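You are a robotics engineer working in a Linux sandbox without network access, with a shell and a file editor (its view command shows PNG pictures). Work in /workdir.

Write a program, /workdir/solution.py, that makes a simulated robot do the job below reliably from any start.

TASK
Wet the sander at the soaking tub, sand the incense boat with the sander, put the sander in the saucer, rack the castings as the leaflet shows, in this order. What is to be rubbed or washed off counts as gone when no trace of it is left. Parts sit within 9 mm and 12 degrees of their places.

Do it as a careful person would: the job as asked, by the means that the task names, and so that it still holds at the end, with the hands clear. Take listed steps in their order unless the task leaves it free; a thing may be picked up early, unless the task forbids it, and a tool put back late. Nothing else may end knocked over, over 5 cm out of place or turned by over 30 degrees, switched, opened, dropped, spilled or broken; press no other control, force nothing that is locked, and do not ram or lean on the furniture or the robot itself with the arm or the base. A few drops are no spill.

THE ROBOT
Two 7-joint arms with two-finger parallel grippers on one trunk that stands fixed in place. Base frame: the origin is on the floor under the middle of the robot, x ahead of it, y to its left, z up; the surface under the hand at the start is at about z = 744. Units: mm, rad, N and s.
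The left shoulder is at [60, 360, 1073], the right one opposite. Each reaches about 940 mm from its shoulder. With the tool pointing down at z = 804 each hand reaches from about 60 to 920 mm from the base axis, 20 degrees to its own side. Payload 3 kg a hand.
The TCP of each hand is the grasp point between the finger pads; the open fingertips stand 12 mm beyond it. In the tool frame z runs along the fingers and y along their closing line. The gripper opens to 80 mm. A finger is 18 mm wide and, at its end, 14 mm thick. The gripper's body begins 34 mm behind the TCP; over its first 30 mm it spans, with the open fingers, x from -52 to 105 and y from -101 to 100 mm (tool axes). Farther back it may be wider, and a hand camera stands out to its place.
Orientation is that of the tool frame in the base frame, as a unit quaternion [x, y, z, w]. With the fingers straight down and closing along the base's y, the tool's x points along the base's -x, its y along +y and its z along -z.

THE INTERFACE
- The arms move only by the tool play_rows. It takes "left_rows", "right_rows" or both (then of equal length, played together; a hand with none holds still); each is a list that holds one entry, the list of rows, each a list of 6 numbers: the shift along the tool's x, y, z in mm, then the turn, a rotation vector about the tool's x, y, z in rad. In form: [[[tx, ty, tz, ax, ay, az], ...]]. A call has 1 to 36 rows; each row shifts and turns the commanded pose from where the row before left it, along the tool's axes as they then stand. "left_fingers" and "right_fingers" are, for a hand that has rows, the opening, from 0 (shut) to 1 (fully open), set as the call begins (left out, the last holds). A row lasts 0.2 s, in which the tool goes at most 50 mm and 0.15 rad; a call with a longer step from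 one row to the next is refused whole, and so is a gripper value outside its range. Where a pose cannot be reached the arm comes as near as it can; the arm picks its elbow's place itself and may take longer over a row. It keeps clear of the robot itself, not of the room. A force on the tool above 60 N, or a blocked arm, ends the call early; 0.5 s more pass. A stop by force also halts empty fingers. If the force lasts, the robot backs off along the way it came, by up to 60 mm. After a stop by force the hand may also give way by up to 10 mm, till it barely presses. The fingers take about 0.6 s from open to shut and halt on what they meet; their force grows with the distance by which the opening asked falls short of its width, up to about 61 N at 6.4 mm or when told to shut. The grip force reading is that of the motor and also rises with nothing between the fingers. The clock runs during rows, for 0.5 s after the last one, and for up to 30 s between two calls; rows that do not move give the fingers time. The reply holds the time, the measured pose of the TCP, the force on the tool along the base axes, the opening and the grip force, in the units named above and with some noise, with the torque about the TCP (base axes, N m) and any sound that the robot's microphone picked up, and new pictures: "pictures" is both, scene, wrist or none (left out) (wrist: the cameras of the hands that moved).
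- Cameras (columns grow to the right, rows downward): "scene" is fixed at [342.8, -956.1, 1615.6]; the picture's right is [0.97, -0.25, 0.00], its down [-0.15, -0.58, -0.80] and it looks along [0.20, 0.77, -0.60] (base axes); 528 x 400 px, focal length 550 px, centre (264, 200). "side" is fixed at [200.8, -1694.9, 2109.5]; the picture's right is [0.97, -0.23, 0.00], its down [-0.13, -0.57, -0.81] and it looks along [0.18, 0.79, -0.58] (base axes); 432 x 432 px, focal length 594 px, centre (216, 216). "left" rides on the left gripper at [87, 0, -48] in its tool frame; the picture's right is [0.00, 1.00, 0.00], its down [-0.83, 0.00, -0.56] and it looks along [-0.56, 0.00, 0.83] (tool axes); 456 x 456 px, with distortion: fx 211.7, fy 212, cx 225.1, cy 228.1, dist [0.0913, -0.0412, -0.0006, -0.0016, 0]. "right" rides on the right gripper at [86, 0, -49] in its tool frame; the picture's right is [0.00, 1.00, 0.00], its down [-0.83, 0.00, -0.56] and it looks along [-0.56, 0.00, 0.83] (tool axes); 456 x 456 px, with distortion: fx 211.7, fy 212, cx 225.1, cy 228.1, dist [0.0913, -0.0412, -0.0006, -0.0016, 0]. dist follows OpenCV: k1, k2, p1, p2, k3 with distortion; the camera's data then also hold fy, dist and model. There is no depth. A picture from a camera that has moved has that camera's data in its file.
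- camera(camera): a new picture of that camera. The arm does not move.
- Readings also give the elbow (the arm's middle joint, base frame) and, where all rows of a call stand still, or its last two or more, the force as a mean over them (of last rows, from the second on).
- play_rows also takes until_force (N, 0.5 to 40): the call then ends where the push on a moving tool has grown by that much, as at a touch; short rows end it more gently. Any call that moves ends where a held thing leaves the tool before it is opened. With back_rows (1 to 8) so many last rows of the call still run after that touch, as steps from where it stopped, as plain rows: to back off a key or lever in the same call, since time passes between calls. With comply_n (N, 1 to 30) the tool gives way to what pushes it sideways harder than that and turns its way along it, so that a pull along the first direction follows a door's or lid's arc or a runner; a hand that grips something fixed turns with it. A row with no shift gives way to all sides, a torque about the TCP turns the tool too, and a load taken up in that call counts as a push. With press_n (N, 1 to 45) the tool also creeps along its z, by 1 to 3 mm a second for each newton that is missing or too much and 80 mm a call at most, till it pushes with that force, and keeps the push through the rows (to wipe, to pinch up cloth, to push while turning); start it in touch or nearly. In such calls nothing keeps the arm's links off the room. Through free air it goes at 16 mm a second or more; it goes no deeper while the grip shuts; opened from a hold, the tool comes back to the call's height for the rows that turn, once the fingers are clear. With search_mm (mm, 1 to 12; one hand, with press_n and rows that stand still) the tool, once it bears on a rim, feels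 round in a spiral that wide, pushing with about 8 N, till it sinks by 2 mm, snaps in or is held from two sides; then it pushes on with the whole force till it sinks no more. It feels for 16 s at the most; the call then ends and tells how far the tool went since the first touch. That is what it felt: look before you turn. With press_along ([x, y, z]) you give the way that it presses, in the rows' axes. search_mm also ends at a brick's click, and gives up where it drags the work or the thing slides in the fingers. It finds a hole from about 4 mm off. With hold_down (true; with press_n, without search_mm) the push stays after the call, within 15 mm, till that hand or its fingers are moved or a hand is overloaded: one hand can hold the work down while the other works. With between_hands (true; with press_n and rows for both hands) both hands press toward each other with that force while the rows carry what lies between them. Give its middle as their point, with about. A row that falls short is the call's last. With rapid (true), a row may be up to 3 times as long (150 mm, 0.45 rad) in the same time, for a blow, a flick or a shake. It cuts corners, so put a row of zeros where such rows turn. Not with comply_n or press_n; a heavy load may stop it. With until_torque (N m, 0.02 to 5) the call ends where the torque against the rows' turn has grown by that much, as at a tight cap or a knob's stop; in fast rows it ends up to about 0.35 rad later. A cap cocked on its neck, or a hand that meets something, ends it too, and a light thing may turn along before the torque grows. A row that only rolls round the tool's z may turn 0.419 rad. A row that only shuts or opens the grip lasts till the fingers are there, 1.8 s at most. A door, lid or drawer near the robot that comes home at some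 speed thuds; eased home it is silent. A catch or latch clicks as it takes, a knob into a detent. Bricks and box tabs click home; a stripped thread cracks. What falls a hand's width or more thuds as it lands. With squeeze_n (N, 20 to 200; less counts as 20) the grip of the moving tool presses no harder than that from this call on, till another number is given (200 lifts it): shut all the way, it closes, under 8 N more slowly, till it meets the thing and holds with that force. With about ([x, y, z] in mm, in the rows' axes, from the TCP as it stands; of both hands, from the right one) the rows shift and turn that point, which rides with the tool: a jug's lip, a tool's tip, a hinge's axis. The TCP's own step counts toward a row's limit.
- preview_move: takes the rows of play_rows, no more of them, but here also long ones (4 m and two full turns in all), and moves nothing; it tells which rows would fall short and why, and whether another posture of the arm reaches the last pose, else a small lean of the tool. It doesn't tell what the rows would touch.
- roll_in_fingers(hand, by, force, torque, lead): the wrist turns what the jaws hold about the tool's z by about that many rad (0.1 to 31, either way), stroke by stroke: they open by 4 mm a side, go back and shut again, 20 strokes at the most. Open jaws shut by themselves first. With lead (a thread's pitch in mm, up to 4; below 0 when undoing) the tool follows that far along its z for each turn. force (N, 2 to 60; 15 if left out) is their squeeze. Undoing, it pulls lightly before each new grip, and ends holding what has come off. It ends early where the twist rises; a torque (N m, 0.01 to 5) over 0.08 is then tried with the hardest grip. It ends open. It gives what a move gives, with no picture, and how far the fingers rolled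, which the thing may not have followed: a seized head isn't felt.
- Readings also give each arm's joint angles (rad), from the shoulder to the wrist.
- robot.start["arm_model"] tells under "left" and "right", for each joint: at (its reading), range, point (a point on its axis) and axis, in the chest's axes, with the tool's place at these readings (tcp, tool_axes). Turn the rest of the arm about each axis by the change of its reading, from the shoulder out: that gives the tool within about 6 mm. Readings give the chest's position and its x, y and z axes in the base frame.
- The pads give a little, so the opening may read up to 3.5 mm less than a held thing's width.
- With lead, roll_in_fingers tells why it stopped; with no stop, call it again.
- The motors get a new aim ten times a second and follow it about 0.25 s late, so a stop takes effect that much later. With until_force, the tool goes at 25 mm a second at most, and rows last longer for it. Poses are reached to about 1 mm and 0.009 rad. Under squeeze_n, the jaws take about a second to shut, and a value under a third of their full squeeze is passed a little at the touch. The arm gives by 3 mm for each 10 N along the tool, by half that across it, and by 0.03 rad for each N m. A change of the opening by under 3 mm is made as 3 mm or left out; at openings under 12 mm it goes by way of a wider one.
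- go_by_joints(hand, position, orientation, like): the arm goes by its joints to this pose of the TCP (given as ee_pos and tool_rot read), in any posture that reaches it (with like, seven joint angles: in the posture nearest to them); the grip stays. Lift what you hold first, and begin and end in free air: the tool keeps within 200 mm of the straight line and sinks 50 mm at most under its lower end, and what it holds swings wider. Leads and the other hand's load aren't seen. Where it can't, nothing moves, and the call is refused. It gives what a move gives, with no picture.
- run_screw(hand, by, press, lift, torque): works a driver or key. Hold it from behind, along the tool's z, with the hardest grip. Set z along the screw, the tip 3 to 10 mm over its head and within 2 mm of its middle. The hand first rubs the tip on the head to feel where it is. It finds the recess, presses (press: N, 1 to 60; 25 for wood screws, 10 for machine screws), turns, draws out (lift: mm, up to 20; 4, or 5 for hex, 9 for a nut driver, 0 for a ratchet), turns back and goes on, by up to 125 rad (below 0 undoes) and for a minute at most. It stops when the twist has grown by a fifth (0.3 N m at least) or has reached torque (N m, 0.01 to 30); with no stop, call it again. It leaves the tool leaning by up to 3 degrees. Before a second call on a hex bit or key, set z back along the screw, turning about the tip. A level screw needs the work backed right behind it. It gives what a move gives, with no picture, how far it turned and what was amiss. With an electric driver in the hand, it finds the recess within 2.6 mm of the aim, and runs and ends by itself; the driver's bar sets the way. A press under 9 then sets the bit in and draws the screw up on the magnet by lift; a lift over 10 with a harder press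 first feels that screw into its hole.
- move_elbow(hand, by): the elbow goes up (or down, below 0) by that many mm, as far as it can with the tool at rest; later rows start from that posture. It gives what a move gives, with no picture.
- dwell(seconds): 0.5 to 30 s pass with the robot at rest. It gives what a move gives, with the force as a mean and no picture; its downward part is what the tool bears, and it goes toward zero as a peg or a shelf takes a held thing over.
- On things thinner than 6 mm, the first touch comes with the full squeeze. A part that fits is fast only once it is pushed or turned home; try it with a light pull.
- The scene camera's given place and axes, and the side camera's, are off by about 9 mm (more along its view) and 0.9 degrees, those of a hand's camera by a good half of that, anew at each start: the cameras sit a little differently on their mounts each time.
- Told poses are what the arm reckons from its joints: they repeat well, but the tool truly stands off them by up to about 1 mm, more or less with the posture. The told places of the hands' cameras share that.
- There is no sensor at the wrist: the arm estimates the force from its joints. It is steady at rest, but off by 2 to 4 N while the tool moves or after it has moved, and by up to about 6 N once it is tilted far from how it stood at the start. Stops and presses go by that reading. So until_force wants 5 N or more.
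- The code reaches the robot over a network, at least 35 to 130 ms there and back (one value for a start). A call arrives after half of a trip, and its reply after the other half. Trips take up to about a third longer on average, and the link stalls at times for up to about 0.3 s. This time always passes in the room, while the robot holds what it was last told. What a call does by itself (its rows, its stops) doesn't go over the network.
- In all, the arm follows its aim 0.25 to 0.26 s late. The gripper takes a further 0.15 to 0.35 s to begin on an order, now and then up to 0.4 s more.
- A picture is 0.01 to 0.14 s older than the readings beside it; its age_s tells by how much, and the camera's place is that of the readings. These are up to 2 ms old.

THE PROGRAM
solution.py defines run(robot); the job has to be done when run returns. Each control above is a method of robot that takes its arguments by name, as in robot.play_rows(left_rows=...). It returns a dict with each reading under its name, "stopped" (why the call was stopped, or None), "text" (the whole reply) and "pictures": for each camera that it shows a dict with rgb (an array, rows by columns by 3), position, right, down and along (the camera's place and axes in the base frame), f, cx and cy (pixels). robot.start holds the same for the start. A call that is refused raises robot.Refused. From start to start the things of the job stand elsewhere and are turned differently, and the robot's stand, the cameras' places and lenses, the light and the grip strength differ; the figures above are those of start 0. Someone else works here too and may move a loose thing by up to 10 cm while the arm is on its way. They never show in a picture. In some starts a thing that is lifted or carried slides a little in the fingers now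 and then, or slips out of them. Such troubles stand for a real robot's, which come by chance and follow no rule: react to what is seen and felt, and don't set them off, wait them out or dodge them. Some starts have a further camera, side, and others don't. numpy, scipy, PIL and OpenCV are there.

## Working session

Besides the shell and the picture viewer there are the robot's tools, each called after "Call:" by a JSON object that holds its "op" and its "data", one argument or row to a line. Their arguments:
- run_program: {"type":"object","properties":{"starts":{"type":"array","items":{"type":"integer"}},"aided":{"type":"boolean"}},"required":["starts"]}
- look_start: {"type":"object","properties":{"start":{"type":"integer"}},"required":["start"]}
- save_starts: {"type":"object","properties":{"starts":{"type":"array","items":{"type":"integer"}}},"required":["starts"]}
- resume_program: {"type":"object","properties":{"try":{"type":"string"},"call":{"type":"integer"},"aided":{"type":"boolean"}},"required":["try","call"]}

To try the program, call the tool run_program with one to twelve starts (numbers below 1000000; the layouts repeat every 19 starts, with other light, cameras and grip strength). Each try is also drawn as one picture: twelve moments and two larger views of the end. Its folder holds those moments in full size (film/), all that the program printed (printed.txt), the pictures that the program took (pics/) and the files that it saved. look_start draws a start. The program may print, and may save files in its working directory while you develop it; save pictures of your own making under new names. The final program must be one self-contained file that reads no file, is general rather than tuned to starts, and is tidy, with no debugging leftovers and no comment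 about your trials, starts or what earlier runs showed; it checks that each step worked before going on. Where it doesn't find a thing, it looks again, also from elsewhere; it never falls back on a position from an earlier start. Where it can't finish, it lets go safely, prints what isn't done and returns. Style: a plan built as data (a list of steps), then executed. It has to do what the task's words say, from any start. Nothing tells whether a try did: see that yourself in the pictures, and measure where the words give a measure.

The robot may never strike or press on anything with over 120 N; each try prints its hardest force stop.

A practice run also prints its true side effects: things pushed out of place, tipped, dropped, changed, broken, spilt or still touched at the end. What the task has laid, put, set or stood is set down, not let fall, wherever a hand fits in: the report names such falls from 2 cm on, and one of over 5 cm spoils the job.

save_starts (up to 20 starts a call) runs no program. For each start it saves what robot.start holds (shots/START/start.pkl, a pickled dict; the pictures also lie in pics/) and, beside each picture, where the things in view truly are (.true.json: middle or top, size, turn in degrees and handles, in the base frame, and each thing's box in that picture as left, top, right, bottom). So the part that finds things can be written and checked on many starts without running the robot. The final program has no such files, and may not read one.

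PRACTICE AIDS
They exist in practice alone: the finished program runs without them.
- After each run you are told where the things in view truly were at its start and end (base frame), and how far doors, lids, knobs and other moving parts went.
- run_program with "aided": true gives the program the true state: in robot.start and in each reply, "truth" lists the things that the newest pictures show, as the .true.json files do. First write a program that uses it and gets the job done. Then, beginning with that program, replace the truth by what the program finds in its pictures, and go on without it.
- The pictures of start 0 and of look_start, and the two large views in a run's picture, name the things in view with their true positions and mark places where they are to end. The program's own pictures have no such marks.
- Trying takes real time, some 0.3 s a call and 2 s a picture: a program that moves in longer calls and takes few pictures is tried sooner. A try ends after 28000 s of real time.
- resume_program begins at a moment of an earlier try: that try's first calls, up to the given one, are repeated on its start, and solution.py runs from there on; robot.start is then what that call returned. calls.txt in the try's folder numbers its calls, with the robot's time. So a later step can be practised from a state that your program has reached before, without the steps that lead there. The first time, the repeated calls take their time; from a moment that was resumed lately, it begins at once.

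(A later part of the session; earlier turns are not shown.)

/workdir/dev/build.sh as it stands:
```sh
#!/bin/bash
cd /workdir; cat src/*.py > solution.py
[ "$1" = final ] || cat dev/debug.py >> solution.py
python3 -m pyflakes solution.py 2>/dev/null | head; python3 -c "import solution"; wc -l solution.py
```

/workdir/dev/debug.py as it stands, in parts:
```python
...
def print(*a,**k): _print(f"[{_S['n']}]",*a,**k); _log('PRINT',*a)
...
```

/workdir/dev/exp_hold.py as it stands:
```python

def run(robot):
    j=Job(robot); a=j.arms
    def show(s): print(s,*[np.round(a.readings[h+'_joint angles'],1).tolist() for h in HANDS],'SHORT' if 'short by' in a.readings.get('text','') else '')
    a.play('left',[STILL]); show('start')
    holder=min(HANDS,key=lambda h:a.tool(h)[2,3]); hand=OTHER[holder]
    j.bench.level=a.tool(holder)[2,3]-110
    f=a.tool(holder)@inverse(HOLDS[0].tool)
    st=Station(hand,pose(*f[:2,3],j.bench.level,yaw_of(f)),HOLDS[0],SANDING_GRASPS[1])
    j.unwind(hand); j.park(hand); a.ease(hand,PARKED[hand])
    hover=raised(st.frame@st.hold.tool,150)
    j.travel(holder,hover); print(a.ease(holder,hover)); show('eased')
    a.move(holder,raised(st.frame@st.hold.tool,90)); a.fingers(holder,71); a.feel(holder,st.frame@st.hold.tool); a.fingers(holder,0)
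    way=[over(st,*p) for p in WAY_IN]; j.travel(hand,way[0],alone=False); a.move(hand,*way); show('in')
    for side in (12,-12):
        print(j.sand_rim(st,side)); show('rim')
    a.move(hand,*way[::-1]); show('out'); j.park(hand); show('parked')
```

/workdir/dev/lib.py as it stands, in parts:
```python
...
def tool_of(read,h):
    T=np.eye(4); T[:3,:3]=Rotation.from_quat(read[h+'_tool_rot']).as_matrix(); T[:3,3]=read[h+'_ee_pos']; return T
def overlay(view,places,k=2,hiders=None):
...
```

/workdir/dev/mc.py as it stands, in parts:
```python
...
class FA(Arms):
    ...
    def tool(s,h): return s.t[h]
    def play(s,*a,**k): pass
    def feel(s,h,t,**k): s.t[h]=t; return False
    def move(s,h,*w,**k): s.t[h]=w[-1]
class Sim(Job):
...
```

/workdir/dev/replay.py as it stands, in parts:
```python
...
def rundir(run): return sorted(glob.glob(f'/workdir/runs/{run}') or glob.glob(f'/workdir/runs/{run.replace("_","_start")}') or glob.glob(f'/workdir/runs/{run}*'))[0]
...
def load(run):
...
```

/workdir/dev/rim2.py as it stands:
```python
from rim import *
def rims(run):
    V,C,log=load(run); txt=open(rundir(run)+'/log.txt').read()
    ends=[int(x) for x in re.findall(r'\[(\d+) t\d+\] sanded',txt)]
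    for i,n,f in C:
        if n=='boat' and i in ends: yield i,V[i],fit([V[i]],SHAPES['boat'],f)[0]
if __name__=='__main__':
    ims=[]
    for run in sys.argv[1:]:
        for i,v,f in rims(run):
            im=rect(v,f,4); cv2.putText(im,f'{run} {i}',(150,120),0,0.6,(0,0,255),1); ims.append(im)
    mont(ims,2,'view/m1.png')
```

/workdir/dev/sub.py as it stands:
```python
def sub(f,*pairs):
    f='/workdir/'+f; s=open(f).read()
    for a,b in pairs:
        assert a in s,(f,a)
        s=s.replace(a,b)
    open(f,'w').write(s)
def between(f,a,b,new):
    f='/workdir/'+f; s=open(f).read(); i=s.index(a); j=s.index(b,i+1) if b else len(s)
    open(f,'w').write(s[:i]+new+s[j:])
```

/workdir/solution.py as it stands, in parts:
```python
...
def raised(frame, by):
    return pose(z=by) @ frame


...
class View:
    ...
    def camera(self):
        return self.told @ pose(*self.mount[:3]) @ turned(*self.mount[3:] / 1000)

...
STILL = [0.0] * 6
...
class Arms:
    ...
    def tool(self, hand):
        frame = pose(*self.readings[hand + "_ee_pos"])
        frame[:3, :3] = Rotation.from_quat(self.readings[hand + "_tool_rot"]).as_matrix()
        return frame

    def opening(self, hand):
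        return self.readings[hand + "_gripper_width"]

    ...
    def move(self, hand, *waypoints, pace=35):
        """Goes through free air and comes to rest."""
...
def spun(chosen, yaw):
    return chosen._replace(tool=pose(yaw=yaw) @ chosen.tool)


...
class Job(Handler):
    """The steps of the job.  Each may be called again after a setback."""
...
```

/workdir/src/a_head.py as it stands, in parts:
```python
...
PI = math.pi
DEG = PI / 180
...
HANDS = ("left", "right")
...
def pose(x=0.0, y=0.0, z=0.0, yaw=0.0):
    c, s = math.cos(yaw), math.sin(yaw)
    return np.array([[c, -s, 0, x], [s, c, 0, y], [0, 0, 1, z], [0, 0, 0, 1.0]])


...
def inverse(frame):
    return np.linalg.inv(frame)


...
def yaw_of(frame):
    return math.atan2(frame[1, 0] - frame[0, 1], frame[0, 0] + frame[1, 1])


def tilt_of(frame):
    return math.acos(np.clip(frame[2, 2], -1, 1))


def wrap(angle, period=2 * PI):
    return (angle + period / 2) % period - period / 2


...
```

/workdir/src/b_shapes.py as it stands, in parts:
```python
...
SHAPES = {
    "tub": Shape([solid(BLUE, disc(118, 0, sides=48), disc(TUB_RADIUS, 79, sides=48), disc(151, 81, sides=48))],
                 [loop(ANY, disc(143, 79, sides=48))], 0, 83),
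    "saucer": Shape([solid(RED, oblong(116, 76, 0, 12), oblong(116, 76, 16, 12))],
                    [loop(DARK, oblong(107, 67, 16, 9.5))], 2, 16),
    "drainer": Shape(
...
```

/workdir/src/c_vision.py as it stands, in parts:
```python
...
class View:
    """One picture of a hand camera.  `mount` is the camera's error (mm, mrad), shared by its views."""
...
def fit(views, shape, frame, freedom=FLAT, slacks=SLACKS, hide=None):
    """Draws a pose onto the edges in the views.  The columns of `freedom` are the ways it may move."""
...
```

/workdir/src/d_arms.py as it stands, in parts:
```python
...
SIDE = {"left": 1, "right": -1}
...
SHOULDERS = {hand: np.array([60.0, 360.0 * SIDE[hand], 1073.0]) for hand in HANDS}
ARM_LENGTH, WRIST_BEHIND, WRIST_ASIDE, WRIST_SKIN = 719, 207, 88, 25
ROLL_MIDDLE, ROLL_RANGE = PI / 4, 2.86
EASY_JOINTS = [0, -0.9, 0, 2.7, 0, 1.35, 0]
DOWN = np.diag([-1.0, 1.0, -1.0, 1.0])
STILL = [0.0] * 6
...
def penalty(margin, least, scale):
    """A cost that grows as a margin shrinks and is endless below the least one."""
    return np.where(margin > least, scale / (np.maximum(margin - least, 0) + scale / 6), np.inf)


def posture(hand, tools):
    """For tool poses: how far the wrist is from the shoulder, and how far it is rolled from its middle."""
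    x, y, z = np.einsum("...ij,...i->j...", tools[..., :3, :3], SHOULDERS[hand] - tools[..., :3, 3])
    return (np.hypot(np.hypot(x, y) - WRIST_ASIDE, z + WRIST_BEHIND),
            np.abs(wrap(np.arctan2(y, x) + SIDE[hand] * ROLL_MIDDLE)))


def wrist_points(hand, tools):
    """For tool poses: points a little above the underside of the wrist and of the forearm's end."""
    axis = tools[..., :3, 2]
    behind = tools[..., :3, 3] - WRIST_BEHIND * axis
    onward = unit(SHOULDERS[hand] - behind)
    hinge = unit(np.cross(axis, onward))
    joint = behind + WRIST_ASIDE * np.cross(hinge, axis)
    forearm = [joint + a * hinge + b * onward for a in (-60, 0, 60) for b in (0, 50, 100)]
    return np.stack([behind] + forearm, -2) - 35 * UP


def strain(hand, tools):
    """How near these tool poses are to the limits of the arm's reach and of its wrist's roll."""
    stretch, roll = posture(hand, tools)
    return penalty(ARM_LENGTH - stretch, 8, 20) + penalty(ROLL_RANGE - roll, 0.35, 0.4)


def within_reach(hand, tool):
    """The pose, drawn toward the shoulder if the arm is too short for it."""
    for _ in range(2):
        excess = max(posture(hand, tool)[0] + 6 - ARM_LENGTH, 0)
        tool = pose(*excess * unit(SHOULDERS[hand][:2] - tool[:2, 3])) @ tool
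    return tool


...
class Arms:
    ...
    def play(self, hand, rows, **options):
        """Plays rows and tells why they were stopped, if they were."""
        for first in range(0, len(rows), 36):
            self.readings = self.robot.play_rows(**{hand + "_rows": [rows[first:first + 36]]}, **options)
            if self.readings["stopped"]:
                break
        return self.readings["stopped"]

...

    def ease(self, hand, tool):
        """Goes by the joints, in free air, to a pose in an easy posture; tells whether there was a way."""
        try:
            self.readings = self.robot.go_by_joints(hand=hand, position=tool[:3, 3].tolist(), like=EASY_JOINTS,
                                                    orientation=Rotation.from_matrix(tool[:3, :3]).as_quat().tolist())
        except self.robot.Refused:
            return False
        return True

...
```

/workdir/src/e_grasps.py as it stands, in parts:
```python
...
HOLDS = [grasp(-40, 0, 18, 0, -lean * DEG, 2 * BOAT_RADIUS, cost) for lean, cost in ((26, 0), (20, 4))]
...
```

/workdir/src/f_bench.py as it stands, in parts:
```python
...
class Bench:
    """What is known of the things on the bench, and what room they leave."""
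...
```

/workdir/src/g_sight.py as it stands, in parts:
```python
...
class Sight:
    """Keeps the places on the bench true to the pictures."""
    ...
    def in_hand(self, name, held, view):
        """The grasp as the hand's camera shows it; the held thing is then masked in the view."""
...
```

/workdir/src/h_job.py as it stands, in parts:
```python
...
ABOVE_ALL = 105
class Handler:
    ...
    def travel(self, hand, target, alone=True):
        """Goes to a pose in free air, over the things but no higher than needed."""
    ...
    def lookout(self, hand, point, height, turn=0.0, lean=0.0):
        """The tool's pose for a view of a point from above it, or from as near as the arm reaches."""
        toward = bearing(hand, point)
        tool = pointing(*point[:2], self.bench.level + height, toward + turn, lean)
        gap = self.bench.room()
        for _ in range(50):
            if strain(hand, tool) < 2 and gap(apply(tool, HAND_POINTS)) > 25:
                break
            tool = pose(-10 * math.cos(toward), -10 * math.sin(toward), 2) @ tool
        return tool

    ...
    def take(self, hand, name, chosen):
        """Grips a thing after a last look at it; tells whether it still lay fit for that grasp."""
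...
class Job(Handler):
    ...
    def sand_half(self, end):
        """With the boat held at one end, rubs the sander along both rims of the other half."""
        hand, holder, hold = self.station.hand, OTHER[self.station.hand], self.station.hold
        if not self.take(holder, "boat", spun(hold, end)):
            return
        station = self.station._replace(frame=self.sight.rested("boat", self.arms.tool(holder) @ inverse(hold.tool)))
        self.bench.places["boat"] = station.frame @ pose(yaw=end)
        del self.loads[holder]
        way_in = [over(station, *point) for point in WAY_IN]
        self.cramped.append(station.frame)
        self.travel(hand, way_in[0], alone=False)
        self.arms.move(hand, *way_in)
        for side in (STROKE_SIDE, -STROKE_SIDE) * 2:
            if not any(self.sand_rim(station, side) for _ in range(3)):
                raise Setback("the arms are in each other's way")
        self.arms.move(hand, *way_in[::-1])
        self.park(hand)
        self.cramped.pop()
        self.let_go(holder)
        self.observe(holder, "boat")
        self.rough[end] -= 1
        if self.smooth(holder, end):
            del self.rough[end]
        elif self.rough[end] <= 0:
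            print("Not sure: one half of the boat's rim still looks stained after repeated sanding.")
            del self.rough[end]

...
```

Call:
{"op": "resume_program", "data": {
  "try": "026_start20",
  "call": 145
}}

```text
start 20: the program ran to its end; ended at 512 s after 25 calls; force stops 0; side effects: drain boat is still touched; wet block is still touched; picture: runs/044_start20/film.png
truly, at the start (base frame, mm): sander middle [493.0, -41.0, 764.0], turned 56.0 degrees; soaking tub middle [569.0, 205.0, 786.0], turned 92.0 degrees; incense boat middle [624.0, -93.0, 754.0], turned -26.0 degrees; saucer top [479.0, -272.0, 748.0], turned 89.0 degrees; peg drainer middle [668.0, -370.0, 780.0], turned 2.0 degrees; taper pot middle [632.0, 155.0, 782.0], turned 92.0 degrees; taper pot middle [619.0, 267.0, 782.0], turned 92.0 degrees; cube pot middle [507.0, 254.0, 770.0], turned 92.0 degrees; six-sided pot middle [520.0, 142.0, 775.0], turned 92.0 degrees; saucer middle [479.0, -272.0, 752.0], turned -91.0 degrees; liner flask middle [616.0, -552.0, 798.0], turned -88.0 degrees; soap pump middle [707.0, -590.0, 806.0], turned -88.0 degrees; drainer leaflet middle [862.0, -39.0, 877.0], turned -85.0 degrees; pump stand middle [717.0, -589.0, 783.0], turned -88.0 degrees
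truly, at the end (base frame, mm): sander middle [338.0, -430.0, 1108.0], turned 0.0 degrees; soaking tub middle [569.0, 205.0, 786.0], turned 92.0 degrees; incense boat middle [599.0, -111.0, 755.0], turned 59.0 degrees; saucer top [479.0, -272.0, 748.0], turned 89.0 degrees; peg drainer middle [668.0, -370.0, 780.0], turned 2.0 degrees; taper pot middle [632.0, 155.0, 782.0], turned 92.0 degrees; taper pot middle [619.0, 267.0, 782.0], turned 92.0 degrees; cube pot middle [507.0, 254.0, 770.0], turned 92.0 degrees; six-sided pot middle [520.0, 142.0, 775.0], turned 92.0 degrees; saucer middle [479.0, -272.0, 752.0], turned -91.0 degrees; drainer leaflet middle [862.0, -39.0, 877.0], turned -85.0 degrees
start [0.6, 0.8, -0.1, 1.5, 0.6, 0.9, -1.9] [-0.0, -0.9, -0.2, 2.7, -0.1, 1.4, -0.1] 
True
eased [0.2, 0.7, 0.5, 1.6, 0.2, 0.9, -1.6] [-0.1, -0.9, -0.1, 2.7, -0.1, 1.4, -0.1] 
in [0.2, 1.0, 0.4, 1.5, 0.1, 0.7, -1.7] [0.5, 0.4, -0.1, 2.3, 0.7, 0.3, -1.3] 
True
rim [0.2, 1.0, 0.4, 1.5, 0.1, 0.7, -1.7] [0.2, 0.5, 0.1, 2.3, 0.5, 0.2, -1.1] 
True
rim [0.2, 1.0, 0.4, 1.5, 0.1, 0.7, -1.7] [0.2, 0.4, 0.2, 2.4, 0.4, 0.2, -1.1] 
out [0.2, 1.0, 0.4, 1.5, 0.1, 0.7, -1.7] [0.1, 0.0, 0.2, 2.6, 0.4, 0.4, -1.2] 
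parked [0.2, 1.0, 0.4, 1.5, 0.1, 0.7, -1.7] [-0.1, -0.9, -0.1, 2.7, -0.1, 1.4, -0.2]
```

```bash
cd /workdir && python3 - <<'E'
import sys; sys.path.insert(0,'dev')
from sub import *
between('src/d_arms.py','def posture','def wrist_points','''def posture(hand, tools):
    """For tool poses: how far the wrist is from the shoulder, how far it is rolled from its middle, and bent."""
    x, y, z = np.einsum("...ij,...i->j...", tools[..., :3, :3], SHOULDERS[hand] - tools[..., :3, 3])
    aside, behind = np.hypot(x, y) - WRIST_ASIDE, -z - WRIST_BEHIND
    stretch = np.hypot(aside, behind)
    at_wrist = np.arccos(np.clip((FOREARM ** 2 + stretch ** 2 - UPPER_ARM ** 2) / (2 * FOREARM * stretch), -1, 1))
    return (stretch, np.abs(wrap(np.arctan2(y, x) + SIDE[hand] * ROLL_MIDDLE)),
            np.arctan2(aside, behind) - at_wrist - FOREARM_SKEW)


''')
between('src/d_arms.py','def strain','def within_reach','''def strain(hand, tools):
    """How near these tool poses are to the limits of the arm's reach and of its wrist."""
    stretch, roll, bend = posture(hand, tools)
    return (penalty(ARM_LENGTH - stretch, 8, 20) + penalty(ROLL_RANGE - roll, 0.35, 0.4)
            + np.where(bend > LEAST_BEND, 8 * np.maximum(0.1 - bend, 0), np.inf))


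''')
sub('src/d_arms.py',('''ARM_LENGTH, WRIST_BEHIND, WRIST_ASIDE, WRIST_SKIN = 719, 207, 88, 25
ROLL_MIDDLE, ROLL_RANGE = PI / 4, 2.86
''','''UPPER_ARM, FOREARM, FOREARM_SKEW = 326.5, 392.5, 0.21
ARM_LENGTH = UPPER_ARM + FOREARM
WRIST_BEHIND, WRIST_ASIDE, WRIST_SKIN = 207, 88, 25
ROLL_MIDDLE, ROLL_RANGE, LEAST_BEND = PI / 4, 2.86, -0.5
'''))
E
dev/build.sh; cd dev; cat lib.py | head -20; python3 - <<'E'
from replay import *
R=[]
for d in sorted(glob.glob('/workdir/runs/0[23]*_start*')):
    if not os.path.exists(d+'/log.pkl'): continue
    start,log=pickle.load(open(d+'/log.pkl','rb'))
    for i,(k,kw,o) in enumerate(log,1):
        for h in HANDS:
            if h+'_rows' in kw: R.append((posture(h,tool_of(o,h))[2],*o[h+'_joint angles']))
R=np.array(R)
for lo in np.arange(-0.8,1.2,0.1):
    m=(R[:,0]>=lo)&(R[:,0]<lo+0.1)
    if m.any(): print(f"{lo:.1f} n{m.sum()} j6-pred",np.percentile(R[m,6]-R[m,0],[0,10,50,90,100]).round(2),'|j5|',np.percentile(abs(R[m,5]),[50,90,100]).round(2))
E
```

```text
1853 solution.py
import sys,pickle,glob,time
sys.path.insert(0,'/workdir/dev')
exec(compile(''.join(open(f).read() for f in sorted(glob.glob('/workdir/src/*.py'))),'/workdir/solution.py','exec'))
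from mont import mont
np.set_printoptions(precision=2,suppress=True,linewidth=170)
NAMES={'soaking tub':'tub','incense boat':'boat','peg drainer':'drainer','drainer leaflet':'leaflet'}
def true_places(tr):
    out={}
    for t in tr:
        n=NAMES.get(t['name'],t['name'])
        if 'centre' not in t or n not in SHAPES: continue
        if n in out: n='second taper pot'
        out[n]=pose(*t['centre'][:2],t['foot_top_z'][0],t['yaw']*DEG)
    return out
def tool_of(read,h):
    T=np.eye(4); T[:3,:3]=Rotation.from_quat(read[h+'_tool_rot']).as_matrix(); T[:3,3]=read[h+'_ee_pos']; return T
def overlay(view,places,k=2,hiders=None):
    im=cv2.resize(view.rgb[...,::-1],None,fx=k,fy=k,interpolation=cv2.INTER_CUBIC)
    for n,f in places.items():
        m=match_edges(view,SHAPES[n],f,1.5,hiders[n] if hiders else None)
-0.8 n7 j6-pred [1.04 1.1  1.18 1.39 1.57] |j5| [2.78 2.86 2.86]
-0.7 n2 j6-pred [0.89 0.89 0.89 0.89 0.89] |j5| [2.55 2.55 2.55]
-0.6 n2 j6-pred [-0.07 -0.06 -0.06 -0.06 -0.06] |j5| [0.55 0.55 0.56]
-0.5 n3 j6-pred [-0.1  -0.1  -0.1  -0.09 -0.09] |j5| [0.68 0.74 0.75]
-0.4 n17 j6-pred [-0.2  -0.19  0.39  0.64  0.64] |j5| [1.99 2.14 2.16]
-0.3 n15 j6-pred [-0.32 -0.31  0.27  0.43  0.44] |j5| [1.66 1.98 1.98]
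-0.2 n87 j6-pred [-0.   -0.    0.    0.16  0.91] |j5| [0.31 1.42 1.88]
-0.1 n169 j6-pred [-0.48 -0.    0.    0.16  0.27] |j5| [0.18 1.15 1.75]
-0.0 n336 j6-pred [-0.67 -0.    0.01  0.12  0.25] |j5| [0.34 0.95 2.37]
0.1 n488 j6-pred [-0.76 -0.    0.01  0.12  0.41] |j5| [0.38 1.24 2.39]
0.2 n769 j6-pred [-0.8  -0.    0.01  0.11  0.59] |j5| [0.26 0.84 2.35]
0.3 n886 j6-pred [-0.   -0.    0.01  0.15  0.41] |j5| [0.27 0.8  1.19]
0.4 n1160 j6-pred [-0.01 -0.    0.01  0.09  1.21] |j5| [0.24 0.62 1.55]
0.5 n1711 j6-pred [-0.   -0.    0.01  0.09  1.18] |j5| [0.24 0.61 1.52]
0.6 n1869 j6-pred [-0.01 -0.    0.01  0.08  1.09] |j5| [0.18 0.55 1.44]
0.7 n1887 j6-pred [-0.01 -0.    0.01  0.07  0.56] |j5| [0.19 0.53 1.27]
0.8 n1769 j6-pred [-0.01 -0.    0.01  0.06  0.58] |j5| [0.17 0.47 1.47]
0.9 n1424 j6-pred [-0.01 -0.    0.    0.04  0.39] |j5| [0.15 0.41 1.15]
1.0 n706 j6-pred [-0.01 -0.    0.01  0.05  0.17] |j5| [0.17 0.41 0.74]
1.1 n362 j6-pred [-0.01 -0.    0.01  0.05  0.14] |j5| [0.22 0.42 0.69]
```

```bash
cd /workdir && python3 - <<'E'
import sys; sys.path.insert(0,'dev')
from sub import *
sub('src/d_arms.py',('''    return (penalty(ARM_LENGTH - stretch, 8, 20) + penalty(ROLL_RANGE - roll, 0.35, 0.4)
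            + np.where(bend > LEAST_BEND, 8 * np.maximum(0.1 - bend, 0), np.inf))
''','''    return penalty(ARM_LENGTH - stretch, 8, 20) + penalty(ROLL_RANGE - roll, 0.35, 0.4) + 8 * np.maximum(0.1 - bend, 0)
'''),('ROLL_MIDDLE, ROLL_RANGE, LEAST_BEND = PI / 4, 2.86, -0.5','ROLL_MIDDLE, ROLL_RANGE = PI / 4, 2.86'))
sub('src/h_job.py',('if strain(hand, tool) < 2 and gap','if posture(hand, tool)[0] < ARM_LENGTH - 18 and gap'),
('''        if not self.take(holder, "boat", spun(hold, end)):
''','''        above = raised(self.station.frame @ hold.tool, ABOVE_ALL + 50)
        self.travel(holder, above)
        self.arms.ease(holder, above, ELBOW_OUT)
        if not self.take(holder, "boat", spun(hold, end)):
'''))
sub('src/d_arms.py',('''EASY_JOINTS = [0, -0.9, 0, 2.7, 0, 1.35, 0]
''','''ELBOW_UP = (0, -0.9, 0, 2.7, 0, 1.35, 0)
ELBOW_OUT = (-0.3, 0.5, 0.6, 2.0, 0, 0.5, -1.4)
'''),('''    def ease(self, hand, tool):
        """Goes by the joints, in free air, to a pose in an easy posture; tells whether there was a way."""''',
'''    def ease(self, hand, tool, like=ELBOW_UP):
        """Goes by the joints, in free air, to a pose with the arm like that; tells whether there was a way."""'''),('like=EASY_JOINTS','like=list(like)'))
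sub('dev/mc.py',('''    def play(s,*a,**k): pass
''','''    def play(s,*a,**k): pass
    def wound_up(s,h): return False
'''))
sub('dev/exp_hold.py',('a.ease(holder,hover)','a.ease(holder,hover,ELBOW_OUT)'))
E
cat src/*.py dev/exp_hold.py > solution.py; python3 -c "import solution"
```

```text
(no output)
```

Call:
{"op": "resume_program", "data": {
  "try": "034_start36",
  "call": 126
}}

```text
start 36: the program ran to its end; ended at 446 s after 26 calls; force stops 0; side effects: drain boat is still touched; wet block is still touched; picture: runs/045_start36/film.png
truly, at the start (base frame, mm): sander middle [532.0, -105.0, 753.0], turned -92.0 degrees; soaking tub middle [570.0, 232.0, 775.0], turned 9.0 degrees; incense boat middle [647.0, -13.0, 743.0], turned -49.0 degrees; saucer top [552.0, -235.0, 737.0], turned 107.0 degrees; peg drainer middle [730.0, -267.0, 769.0], turned -73.0 degrees; taper pot middle [529.0, 163.0, 771.0], turned 9.0 degrees; taper pot middle [639.0, 191.0, 771.0], turned 9.0 degrees; cube pot middle [611.0, 301.0, 759.0], turned 9.0 degrees; six-sided pot middle [501.0, 273.0, 764.0], turned 9.0 degrees; saucer middle [552.0, -235.0, 741.0], turned -73.0 degrees
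truly, at the end (base frame, mm): sander middle [338.0, 430.0, 1107.0], turned 0.0 degrees; soaking tub middle [570.0, 232.0, 775.0], turned 9.0 degrees; incense boat middle [580.0, -86.0, 743.0], turned -136.0 degrees; saucer top [552.0, -235.0, 737.0], turned 107.0 degrees; peg drainer middle [730.0, -267.0, 769.0], turned -73.0 degrees; taper pot middle [529.0, 163.0, 771.0], turned 10.0 degrees; taper pot middle [639.0, 191.0, 771.0], turned 10.0 degrees; cube pot middle [611.0, 301.0, 759.0], turned 9.0 degrees; six-sided pot middle [501.0, 273.0, 764.0], turned 10.0 degrees; saucer middle [552.0, -235.0, 741.0], turned -73.0 degrees; drainer leaflet middle [929.0, -31.0, 866.0], turned -81.0 degrees; liner flask middle [732.0, -512.0, 787.0], turned -80.0 degrees
start [-0.5, -0.9, 0.2, 2.7, 0.2, 1.4, -0.4] [0.4, 0.4, 0.2, 2.3, 1.3, 0.0, -1.5] 
True
eased [-0.1, -0.9, -0.1, 2.7, -0.1, 1.4, -0.1] [-0.0, 0.2, 0.5, 2.5, 0.5, 0.0, -0.8] 
in [0.5, 0.8, 0.1, 1.5, 0.3, 0.9, -2.0] [0.0, 0.7, 0.5, 2.3, 0.4, -0.3, -0.8] 
True
rim [0.5, 0.8, 0.1, 1.6, 0.2, 0.8, -2.0] [0.0, 0.7, 0.5, 2.4, 0.4, -0.3, -0.8] 
True
rim [0.4, 0.9, 0.2, 1.5, 0.1, 0.8, -1.9] [0.0, 0.7, 0.5, 2.4, 0.4, -0.3, -0.8] 
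out [0.3, 0.8, 0.2, 1.4, 0.1, 1.1, -2.0] [0.0, 0.7, 0.5, 2.4, 0.4, -0.3, -0.8] 
parked [-0.1, -0.9, -0.1, 2.7, -0.1, 1.4, -0.1] [0.0, 0.7, 0.5, 2.4, 0.4, -0.3, -0.8]
```

Call:
{"op": "resume_program", "data": {
  "try": "034_start36",
  "call": 70
}}

```text
start 36: the program ran to its end; ended at 301 s after 25 calls; force stops 0; side effects: drain boat is still touched; wet block is still touched; picture: runs/046_start36/film.png
truly, at the start (base frame, mm): sander middle [532.0, -105.0, 753.0], turned -92.0 degrees; soaking tub middle [570.0, 232.0, 775.0], turned 9.0 degrees; incense boat middle [647.0, -13.0, 743.0], turned -49.0 degrees; saucer top [552.0, -235.0, 737.0], turned 107.0 degrees; peg drainer middle [730.0, -267.0, 769.0], turned -73.0 degrees; taper pot middle [529.0, 163.0, 771.0], turned 9.0 degrees; taper pot middle [639.0, 191.0, 771.0], turned 9.0 degrees; cube pot middle [611.0, 301.0, 759.0], turned 9.0 degrees; six-sided pot middle [501.0, 273.0, 764.0], turned 9.0 degrees; saucer middle [552.0, -235.0, 741.0], turned -73.0 degrees
truly, at the end (base frame, mm): sander middle [337.0, 430.0, 1107.0], turned 0.0 degrees; soaking tub middle [570.0, 232.0, 775.0], turned 9.0 degrees; incense boat middle [630.0, -84.0, 743.0], turned -120.0 degrees; saucer top [552.0, -235.0, 737.0], turned 107.0 degrees; peg drainer middle [730.0, -267.0, 769.0], turned -73.0 degrees; taper pot middle [529.0, 163.0, 771.0], turned 9.0 degrees; taper pot middle [639.0, 191.0, 771.0], turned 9.0 degrees; cube pot middle [611.0, 301.0, 759.0], turned 9.0 degrees; six-sided pot middle [501.0, 273.0, 764.0], turned 10.0 degrees; saucer middle [552.0, -235.0, 741.0], turned -73.0 degrees; drainer leaflet middle [929.0, -31.0, 866.0], turned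 -81.0 degrees; liner flask middle [732.0, -512.0, 787.0], turned -80.0 degrees
start [-0.3, -0.9, 0.0, 2.7, 0.0, 1.3, -0.3] [0.5, 0.5, -0.1, 2.2, 1.1, 0.3, -1.6] 
True
eased [-0.1, -0.9, -0.1, 2.7, -0.1, 1.4, -0.1] [-0.3, 0.4, 0.7, 2.3, 0.3, 0.2, -1.0] 
in [0.5, 0.8, 0.1, 1.5, 0.3, 0.8, -1.8] [-0.1, 0.8, 0.5, 2.2, 0.2, -0.1, -1.0] 
True
rim [0.4, 0.9, 0.1, 1.5, 0.2, 0.8, -1.8] [-0.1, 0.8, 0.5, 2.2, 0.2, -0.1, -1.0] 
True
rim [0.4, 0.9, 0.2, 1.4, 0.2, 0.8, -1.7] [-0.1, 0.8, 0.5, 2.2, 0.2, -0.1, -1.0] 
out [0.3, 0.8, 0.2, 1.4, 0.1, 1.0, -1.8] [-0.1, 0.8, 0.5, 2.2, 0.2, -0.1, -1.0] 
parked [-0.1, -0.9, -0.1, 2.7, -0.1, 1.4, -0.1] [-0.1, 0.8, 0.5, 2.2, 0.2, -0.1, -1.0]
```

Call:
{"op": "resume_program", "data": {
  "try": "036_start44",
  "call": 220
}}

```text
start 44: the program ran to its end; ended at 698 s after 25 calls; force stops 0; side effects: drain boat is still touched; wet block is still touched; picture: runs/047_start44/film.png
truly, at the start (base frame, mm): sander middle [595.0, 23.0, 769.0], turned 112.0 degrees; soaking tub middle [540.0, 289.0, 790.0], turned 99.0 degrees; incense boat middle [723.0, 54.0, 759.0], turned -98.0 degrees; saucer top [548.0, -144.0, 752.0], turned 101.0 degrees; peg drainer middle [727.0, -172.0, 785.0], turned -75.0 degrees; taper pot middle [608.0, 247.0, 787.0], turned 99.0 degrees; taper pot middle [582.0, 357.0, 787.0], turned 99.0 degrees; cube pot middle [472.0, 331.0, 775.0], turned 99.0 degrees; six-sided pot middle [498.0, 221.0, 780.0], turned 99.0 degrees; saucer middle [548.0, -144.0, 757.0], turned -79.0 degrees; liner flask middle [719.0, -437.0, 803.0], turned -78.0 degrees; soap pump middle [815.0, -458.0, 811.0], turned -78.0 degrees
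truly, at the end (base frame, mm): sander middle [339.0, -430.0, 1108.0], turned 0.0 degrees; soaking tub middle [540.0, 289.0, 790.0], turned 99.0 degrees; incense boat middle [660.0, 42.0, 759.0], turned 45.0 degrees; saucer top [548.0, -144.0, 752.0], turned 101.0 degrees; peg drainer middle [727.0, -172.0, 785.0], turned -75.0 degrees; taper pot middle [609.0, 247.0, 787.0], turned 99.0 degrees; taper pot middle [582.0, 357.0, 787.0], turned 99.0 degrees; cube pot middle [472.0, 331.0, 775.0], turned 99.0 degrees; six-sided pot middle [498.0, 221.0, 780.0], turned 99.0 degrees; drainer leaflet middle [897.0, 94.0, 881.0], turned -78.0 degrees; saucer middle [548.0, -144.0, 757.0], turned -79.0 degrees
start [0.6, 0.8, -0.3, 1.4, 0.7, 1.3, -2.3] [0.0, -0.9, -0.2, 2.7, -0.2, 1.4, -0.1] 
True
eased [0.0, 0.8, 0.4, 1.4, 0.1, 1.2, -2.0] [-0.1, -0.9, -0.1, 2.7, -0.1, 1.4, -0.1] 
in [0.1, 1.0, 0.4, 1.4, 0.1, 1.0, -2.1] [0.5, 0.6, 0.1, 2.0, -0.0, 0.3, -0.2] 
True
rim [0.1, 1.0, 0.4, 1.4, 0.1, 1.0, -2.1] [0.4, 0.7, 0.1, 1.9, -0.0, 0.3, -0.3] 
True
rim [0.1, 1.0, 0.4, 1.4, 0.1, 1.0, -2.1] [0.5, 0.7, 0.1, 2.0, -0.1, 0.3, -0.2] 
out [0.1, 1.0, 0.4, 1.4, 0.1, 1.0, -2.1] [0.3, 0.3, 0.2, 2.3, 0.0, 0.3, -0.3] 
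parked [0.1, 1.0, 0.4, 1.4, 0.1, 1.0, -2.1] [-0.1, -0.9, -0.1, 2.7, -0.1, 1.4, -0.1]
```

```bash
cd /workdir && cat src/*.py > solution.py; cat >> solution.py <<'E'

def run(robot):
    import pickle
    j=Job(robot); a=j.arms; a.mounts['left'][:]=[1.6,-2.2,5.9,-1.7,-3,5.3]
    a.play('left',[STILL]); t0=a.tool('left')
    a.move('left',raised(a.tool('left'),50))
    p=robot.camera(camera='left')['pictures']['left']
    pickle.dump((p,a.tool('left'),a.opening('left'),t0),open('v.pkl','wb'))
E
```

```text
(no output)
```

Call:
{"op": "resume_program", "data": {
  "try": "036_start44",
  "call": 168
}}

```text
start 44: the program ran to its end; ended at 487 s after 3 calls; force stops 0; side effects: drain boat is still touched; wet block is still touched; picture: runs/048_start44/film.png
truly, at the start (base frame, mm): sander middle [595.0, 23.0, 769.0], turned 112.0 degrees; soaking tub middle [540.0, 289.0, 790.0], turned 99.0 degrees; incense boat middle [723.0, 54.0, 759.0], turned -98.0 degrees; saucer top [548.0, -144.0, 752.0], turned 101.0 degrees; peg drainer middle [727.0, -172.0, 785.0], turned -75.0 degrees; taper pot middle [608.0, 247.0, 787.0], turned 99.0 degrees; taper pot middle [582.0, 357.0, 787.0], turned 99.0 degrees; cube pot middle [472.0, 331.0, 775.0], turned 99.0 degrees; six-sided pot middle [498.0, 221.0, 780.0], turned 99.0 degrees; saucer middle [548.0, -144.0, 757.0], turned -79.0 degrees; liner flask middle [719.0, -437.0, 803.0], turned -78.0 degrees; soap pump middle [815.0, -458.0, 811.0], turned -78.0 degrees
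truly, at the end (base frame, mm): sander middle [339.0, -430.0, 1105.0], turned 0.0 degrees; soaking tub middle [540.0, 289.0, 790.0], turned 99.0 degrees; incense boat middle [673.0, 54.0, 809.0], turned 41.0 degrees; saucer top [548.0, -144.0, 752.0], turned 101.0 degrees; peg drainer middle [727.0, -172.0, 785.0], turned -75.0 degrees; taper pot middle [609.0, 247.0, 787.0], turned 99.0 degrees; taper pot middle [582.0, 357.0, 787.0], turned 99.0 degrees; cube pot middle [472.0, 331.0, 775.0], turned 99.0 degrees; six-sided pot middle [498.0, 221.0, 780.0], turned 99.0 degrees; saucer middle [548.0, -144.0, 757.0], turned -79.0 degrees; drainer leaflet middle [897.0, 94.0, 881.0], turned -78.0 degrees
```

```bash
cd /workdir/dev && cat > t20.py <<'E'
from replay import *
p,tool,op,t0=pickle.load(open(rundir('048_44')+'/v.pkl','rb'))
B=Bench(); B.level=749.1; S=Sight(B)
held=HOLDS[0]._replace(tool=inverse(pose(630.1,12.0,749.1,45*DEG))@t0)
v=View(p,np.array([1.6,-2.2,5.9,-1.7,-3,5.3]),tool,op)
f=tool@inverse(held.tool)
x,y,z=tool[:3,:3].T
for s in range(-100,101,10):
    fr=f@pose(s); swing=np.r_[np.cross(y, fr[:3, 3] - tool[:3, 3]), y]
    freedom = np.c_[np.r_[8 * x, 0, 0, 0], np.r_[0.3 * y, 0, 0, 0], np.r_[8 * z, 0, 0, 0], 0.1 * swing]
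    g,sc=fit([v],SHAPES['boat'],fr,freedom); print(s,g[:3,3].round(),round(yaw_of(g)/DEG),round(tilt_of(g)/DEG),round(sc,2))
out=S.in_hand('boat',held,v); g=tool@inverse(out.tool); print(out is held,g[:3,3],yaw_of(g)/DEG)
cv2.imwrite('/workdir/view/m1.png',overlay(View(p,np.array([1.6,-2.2,5.9,-1.7,-3,5.3]),tool,op),{'boat':g}))
E
python3 t20.py
```

```text
-100 [566. -51. 801.] 45 1 0.52
-90 [571. -46. 802.] 45 1 0.34
-80 [580. -37. 801.] 45 0 0.38
-70 [586. -31. 801.] 45 0 0.64
-60 [588. -29. 801.] 45 1 0.44
-50 [593. -25. 801.] 45 1 0.42
-40 [603. -14. 801.] 45 0 0.56
-30 [611.  -6. 801.] 45 1 0.52
-20 [623.   5. 802.] 45 2 0.23
-10 [626.   8. 800.] 45 1 0.37
0 [633.  16. 800.] 45 0 0.62
10 [636.  18. 800.] 45 0 0.6
20 [650.  33. 800.] 45 1 0.66
30 [651.  34. 800.] 45 1 0.66
40 [659.  41. 800.] 45 1 0.65
50 [664.  46. 801.] 45 1 0.53
60 [673.  55. 800.] 45 0 0.76
70 [679.  62. 800.] 45 0 0.72
80 [686.  69. 800.] 45 0 0.81
90 [693.  76. 799.] 45 1 0.67
100 [700.  83. 800.] 45 0 0.75
False [633.16  15.62 800.35] 44.87318024584456
```

```bash
cd /workdir && dev/build.sh; awk 'length>120{print FILENAME":"FNR": "length}' src/*.py; export OMP_NUM_THREADS=1 OPENBLAS_NUM_THREADS=1; cd dev; (timeout 550 python3 mc.py 0 0 0 1 > /tmp/mc1.txt 2>&1 & timeout 550 python3 mc.py 12 1 1 0 > /tmp/mc2.txt 2>&1; wait); sed -E 's/^([0-9]+ [0-9]+ \w+ legs [0-9]+).*(SAND [^|]*).*/\1 \2/' /tmp/mc1.txt; cut -c1-300 /tmp/mc2.txt
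```

```text
1856 solution.py
0 0 ok legs 12 SAND r(581,-6,-120)26/14 
1 0 ok legs 10 SAND r(638,-102,-105)26/14 
2 0 ok legs 12 SAND l(625,0,90)26/14 
3 0 ok legs 14 SAND l(729,-50,90)26/14 
4 0 ok legs 10 SAND r(467,-318,-90)26/14 
5 0 ok legs 11 SAND r(636,-2,-135)26/14 
6 0 ok legs 10 SAND r(629,12,-135)26/14 
7 0 ok legs 9 SAND r(510,-178,-75)26/14 
8 0 ok legs 12 SAND l(647,-160,75)26/14 
9 0 ok legs 11 SAND r(596,-261,-60)26/14 
10 0 ok legs 9 SAND r(615,-60,-135)26/14 
11 0 ok legs 9 SAND r(672,-119,-45)26/14 
12 0 ok legs 13 SAND l(686,138,45)26/14 
13 0 ok legs 10 SAND r(710,-245,-45)26/14 
14 0 ok legs 9 SAND r(657,-34,-105)26/14 
15 0 ok legs 12 SAND r(614,-111,-75)26/14 
16 0 ok legs 9 SAND r(640,-107,-120)26/14 
17 0 ok legs 9 SAND r(619,-65,-120)26/14 
18 0 ok legs 11 SAND r(607,-309,-30)26/14 
0 12 ok legs 14 cpu 40 
1 12 ok legs 13 cpu 39 
2 12 ok legs 13 cpu 12 
3 12 ok legs 15 cpu 9 
4 12 ok legs 13 cpu 24 
5 12 ok legs 13 cpu 14 
6 12 ok legs 16 cpu 22 
7 12 ok legs 10 cpu 14 
8 12 ok legs 13 cpu 10 
9 12 ok legs 13 cpu 22 
10 12 ok legs 10 cpu 10 
11 12 ok legs 10 cpu 9 
12 12 ok legs 13 cpu 15 
13 12 ok legs 13 cpu 35 
14 12 ok legs 9 cpu 10 
15 12 ok legs 12 cpu 15 
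16 12 ok legs 10 cpu 10 
17 12 ok legs 11 cpu 21 
18 12 ok legs 12 cpu 8 
```

```bash
cd /workdir/dev && cat rim3.py; python3 rim3.py 036_41 036_42 036_43 036_44 036_45 036_47 036_48 036_49 036_50 036_51 036_53 && echo OK
```

```text
from rim2 import *
ims=[]
for run in sys.argv[1:]:
    txt=open(rundir(run)+'/log.txt').read(); bad=[int(x) for x in re.findall(r'\[(\d+) t\d+\] smooth False',txt)]
    R=list(rims(run))
    for i,v,f in R:
        if i in bad or i==R[-1][0]:
            im=rect(v,f,3); cv2.putText(im,f'{run} {i}'+' NOT SMOOTH'*(i in bad),(60,95),0,0.5,(0,0,255),1); ims.append(im)
mont(ims,3,'view/m1.png')
OK
```

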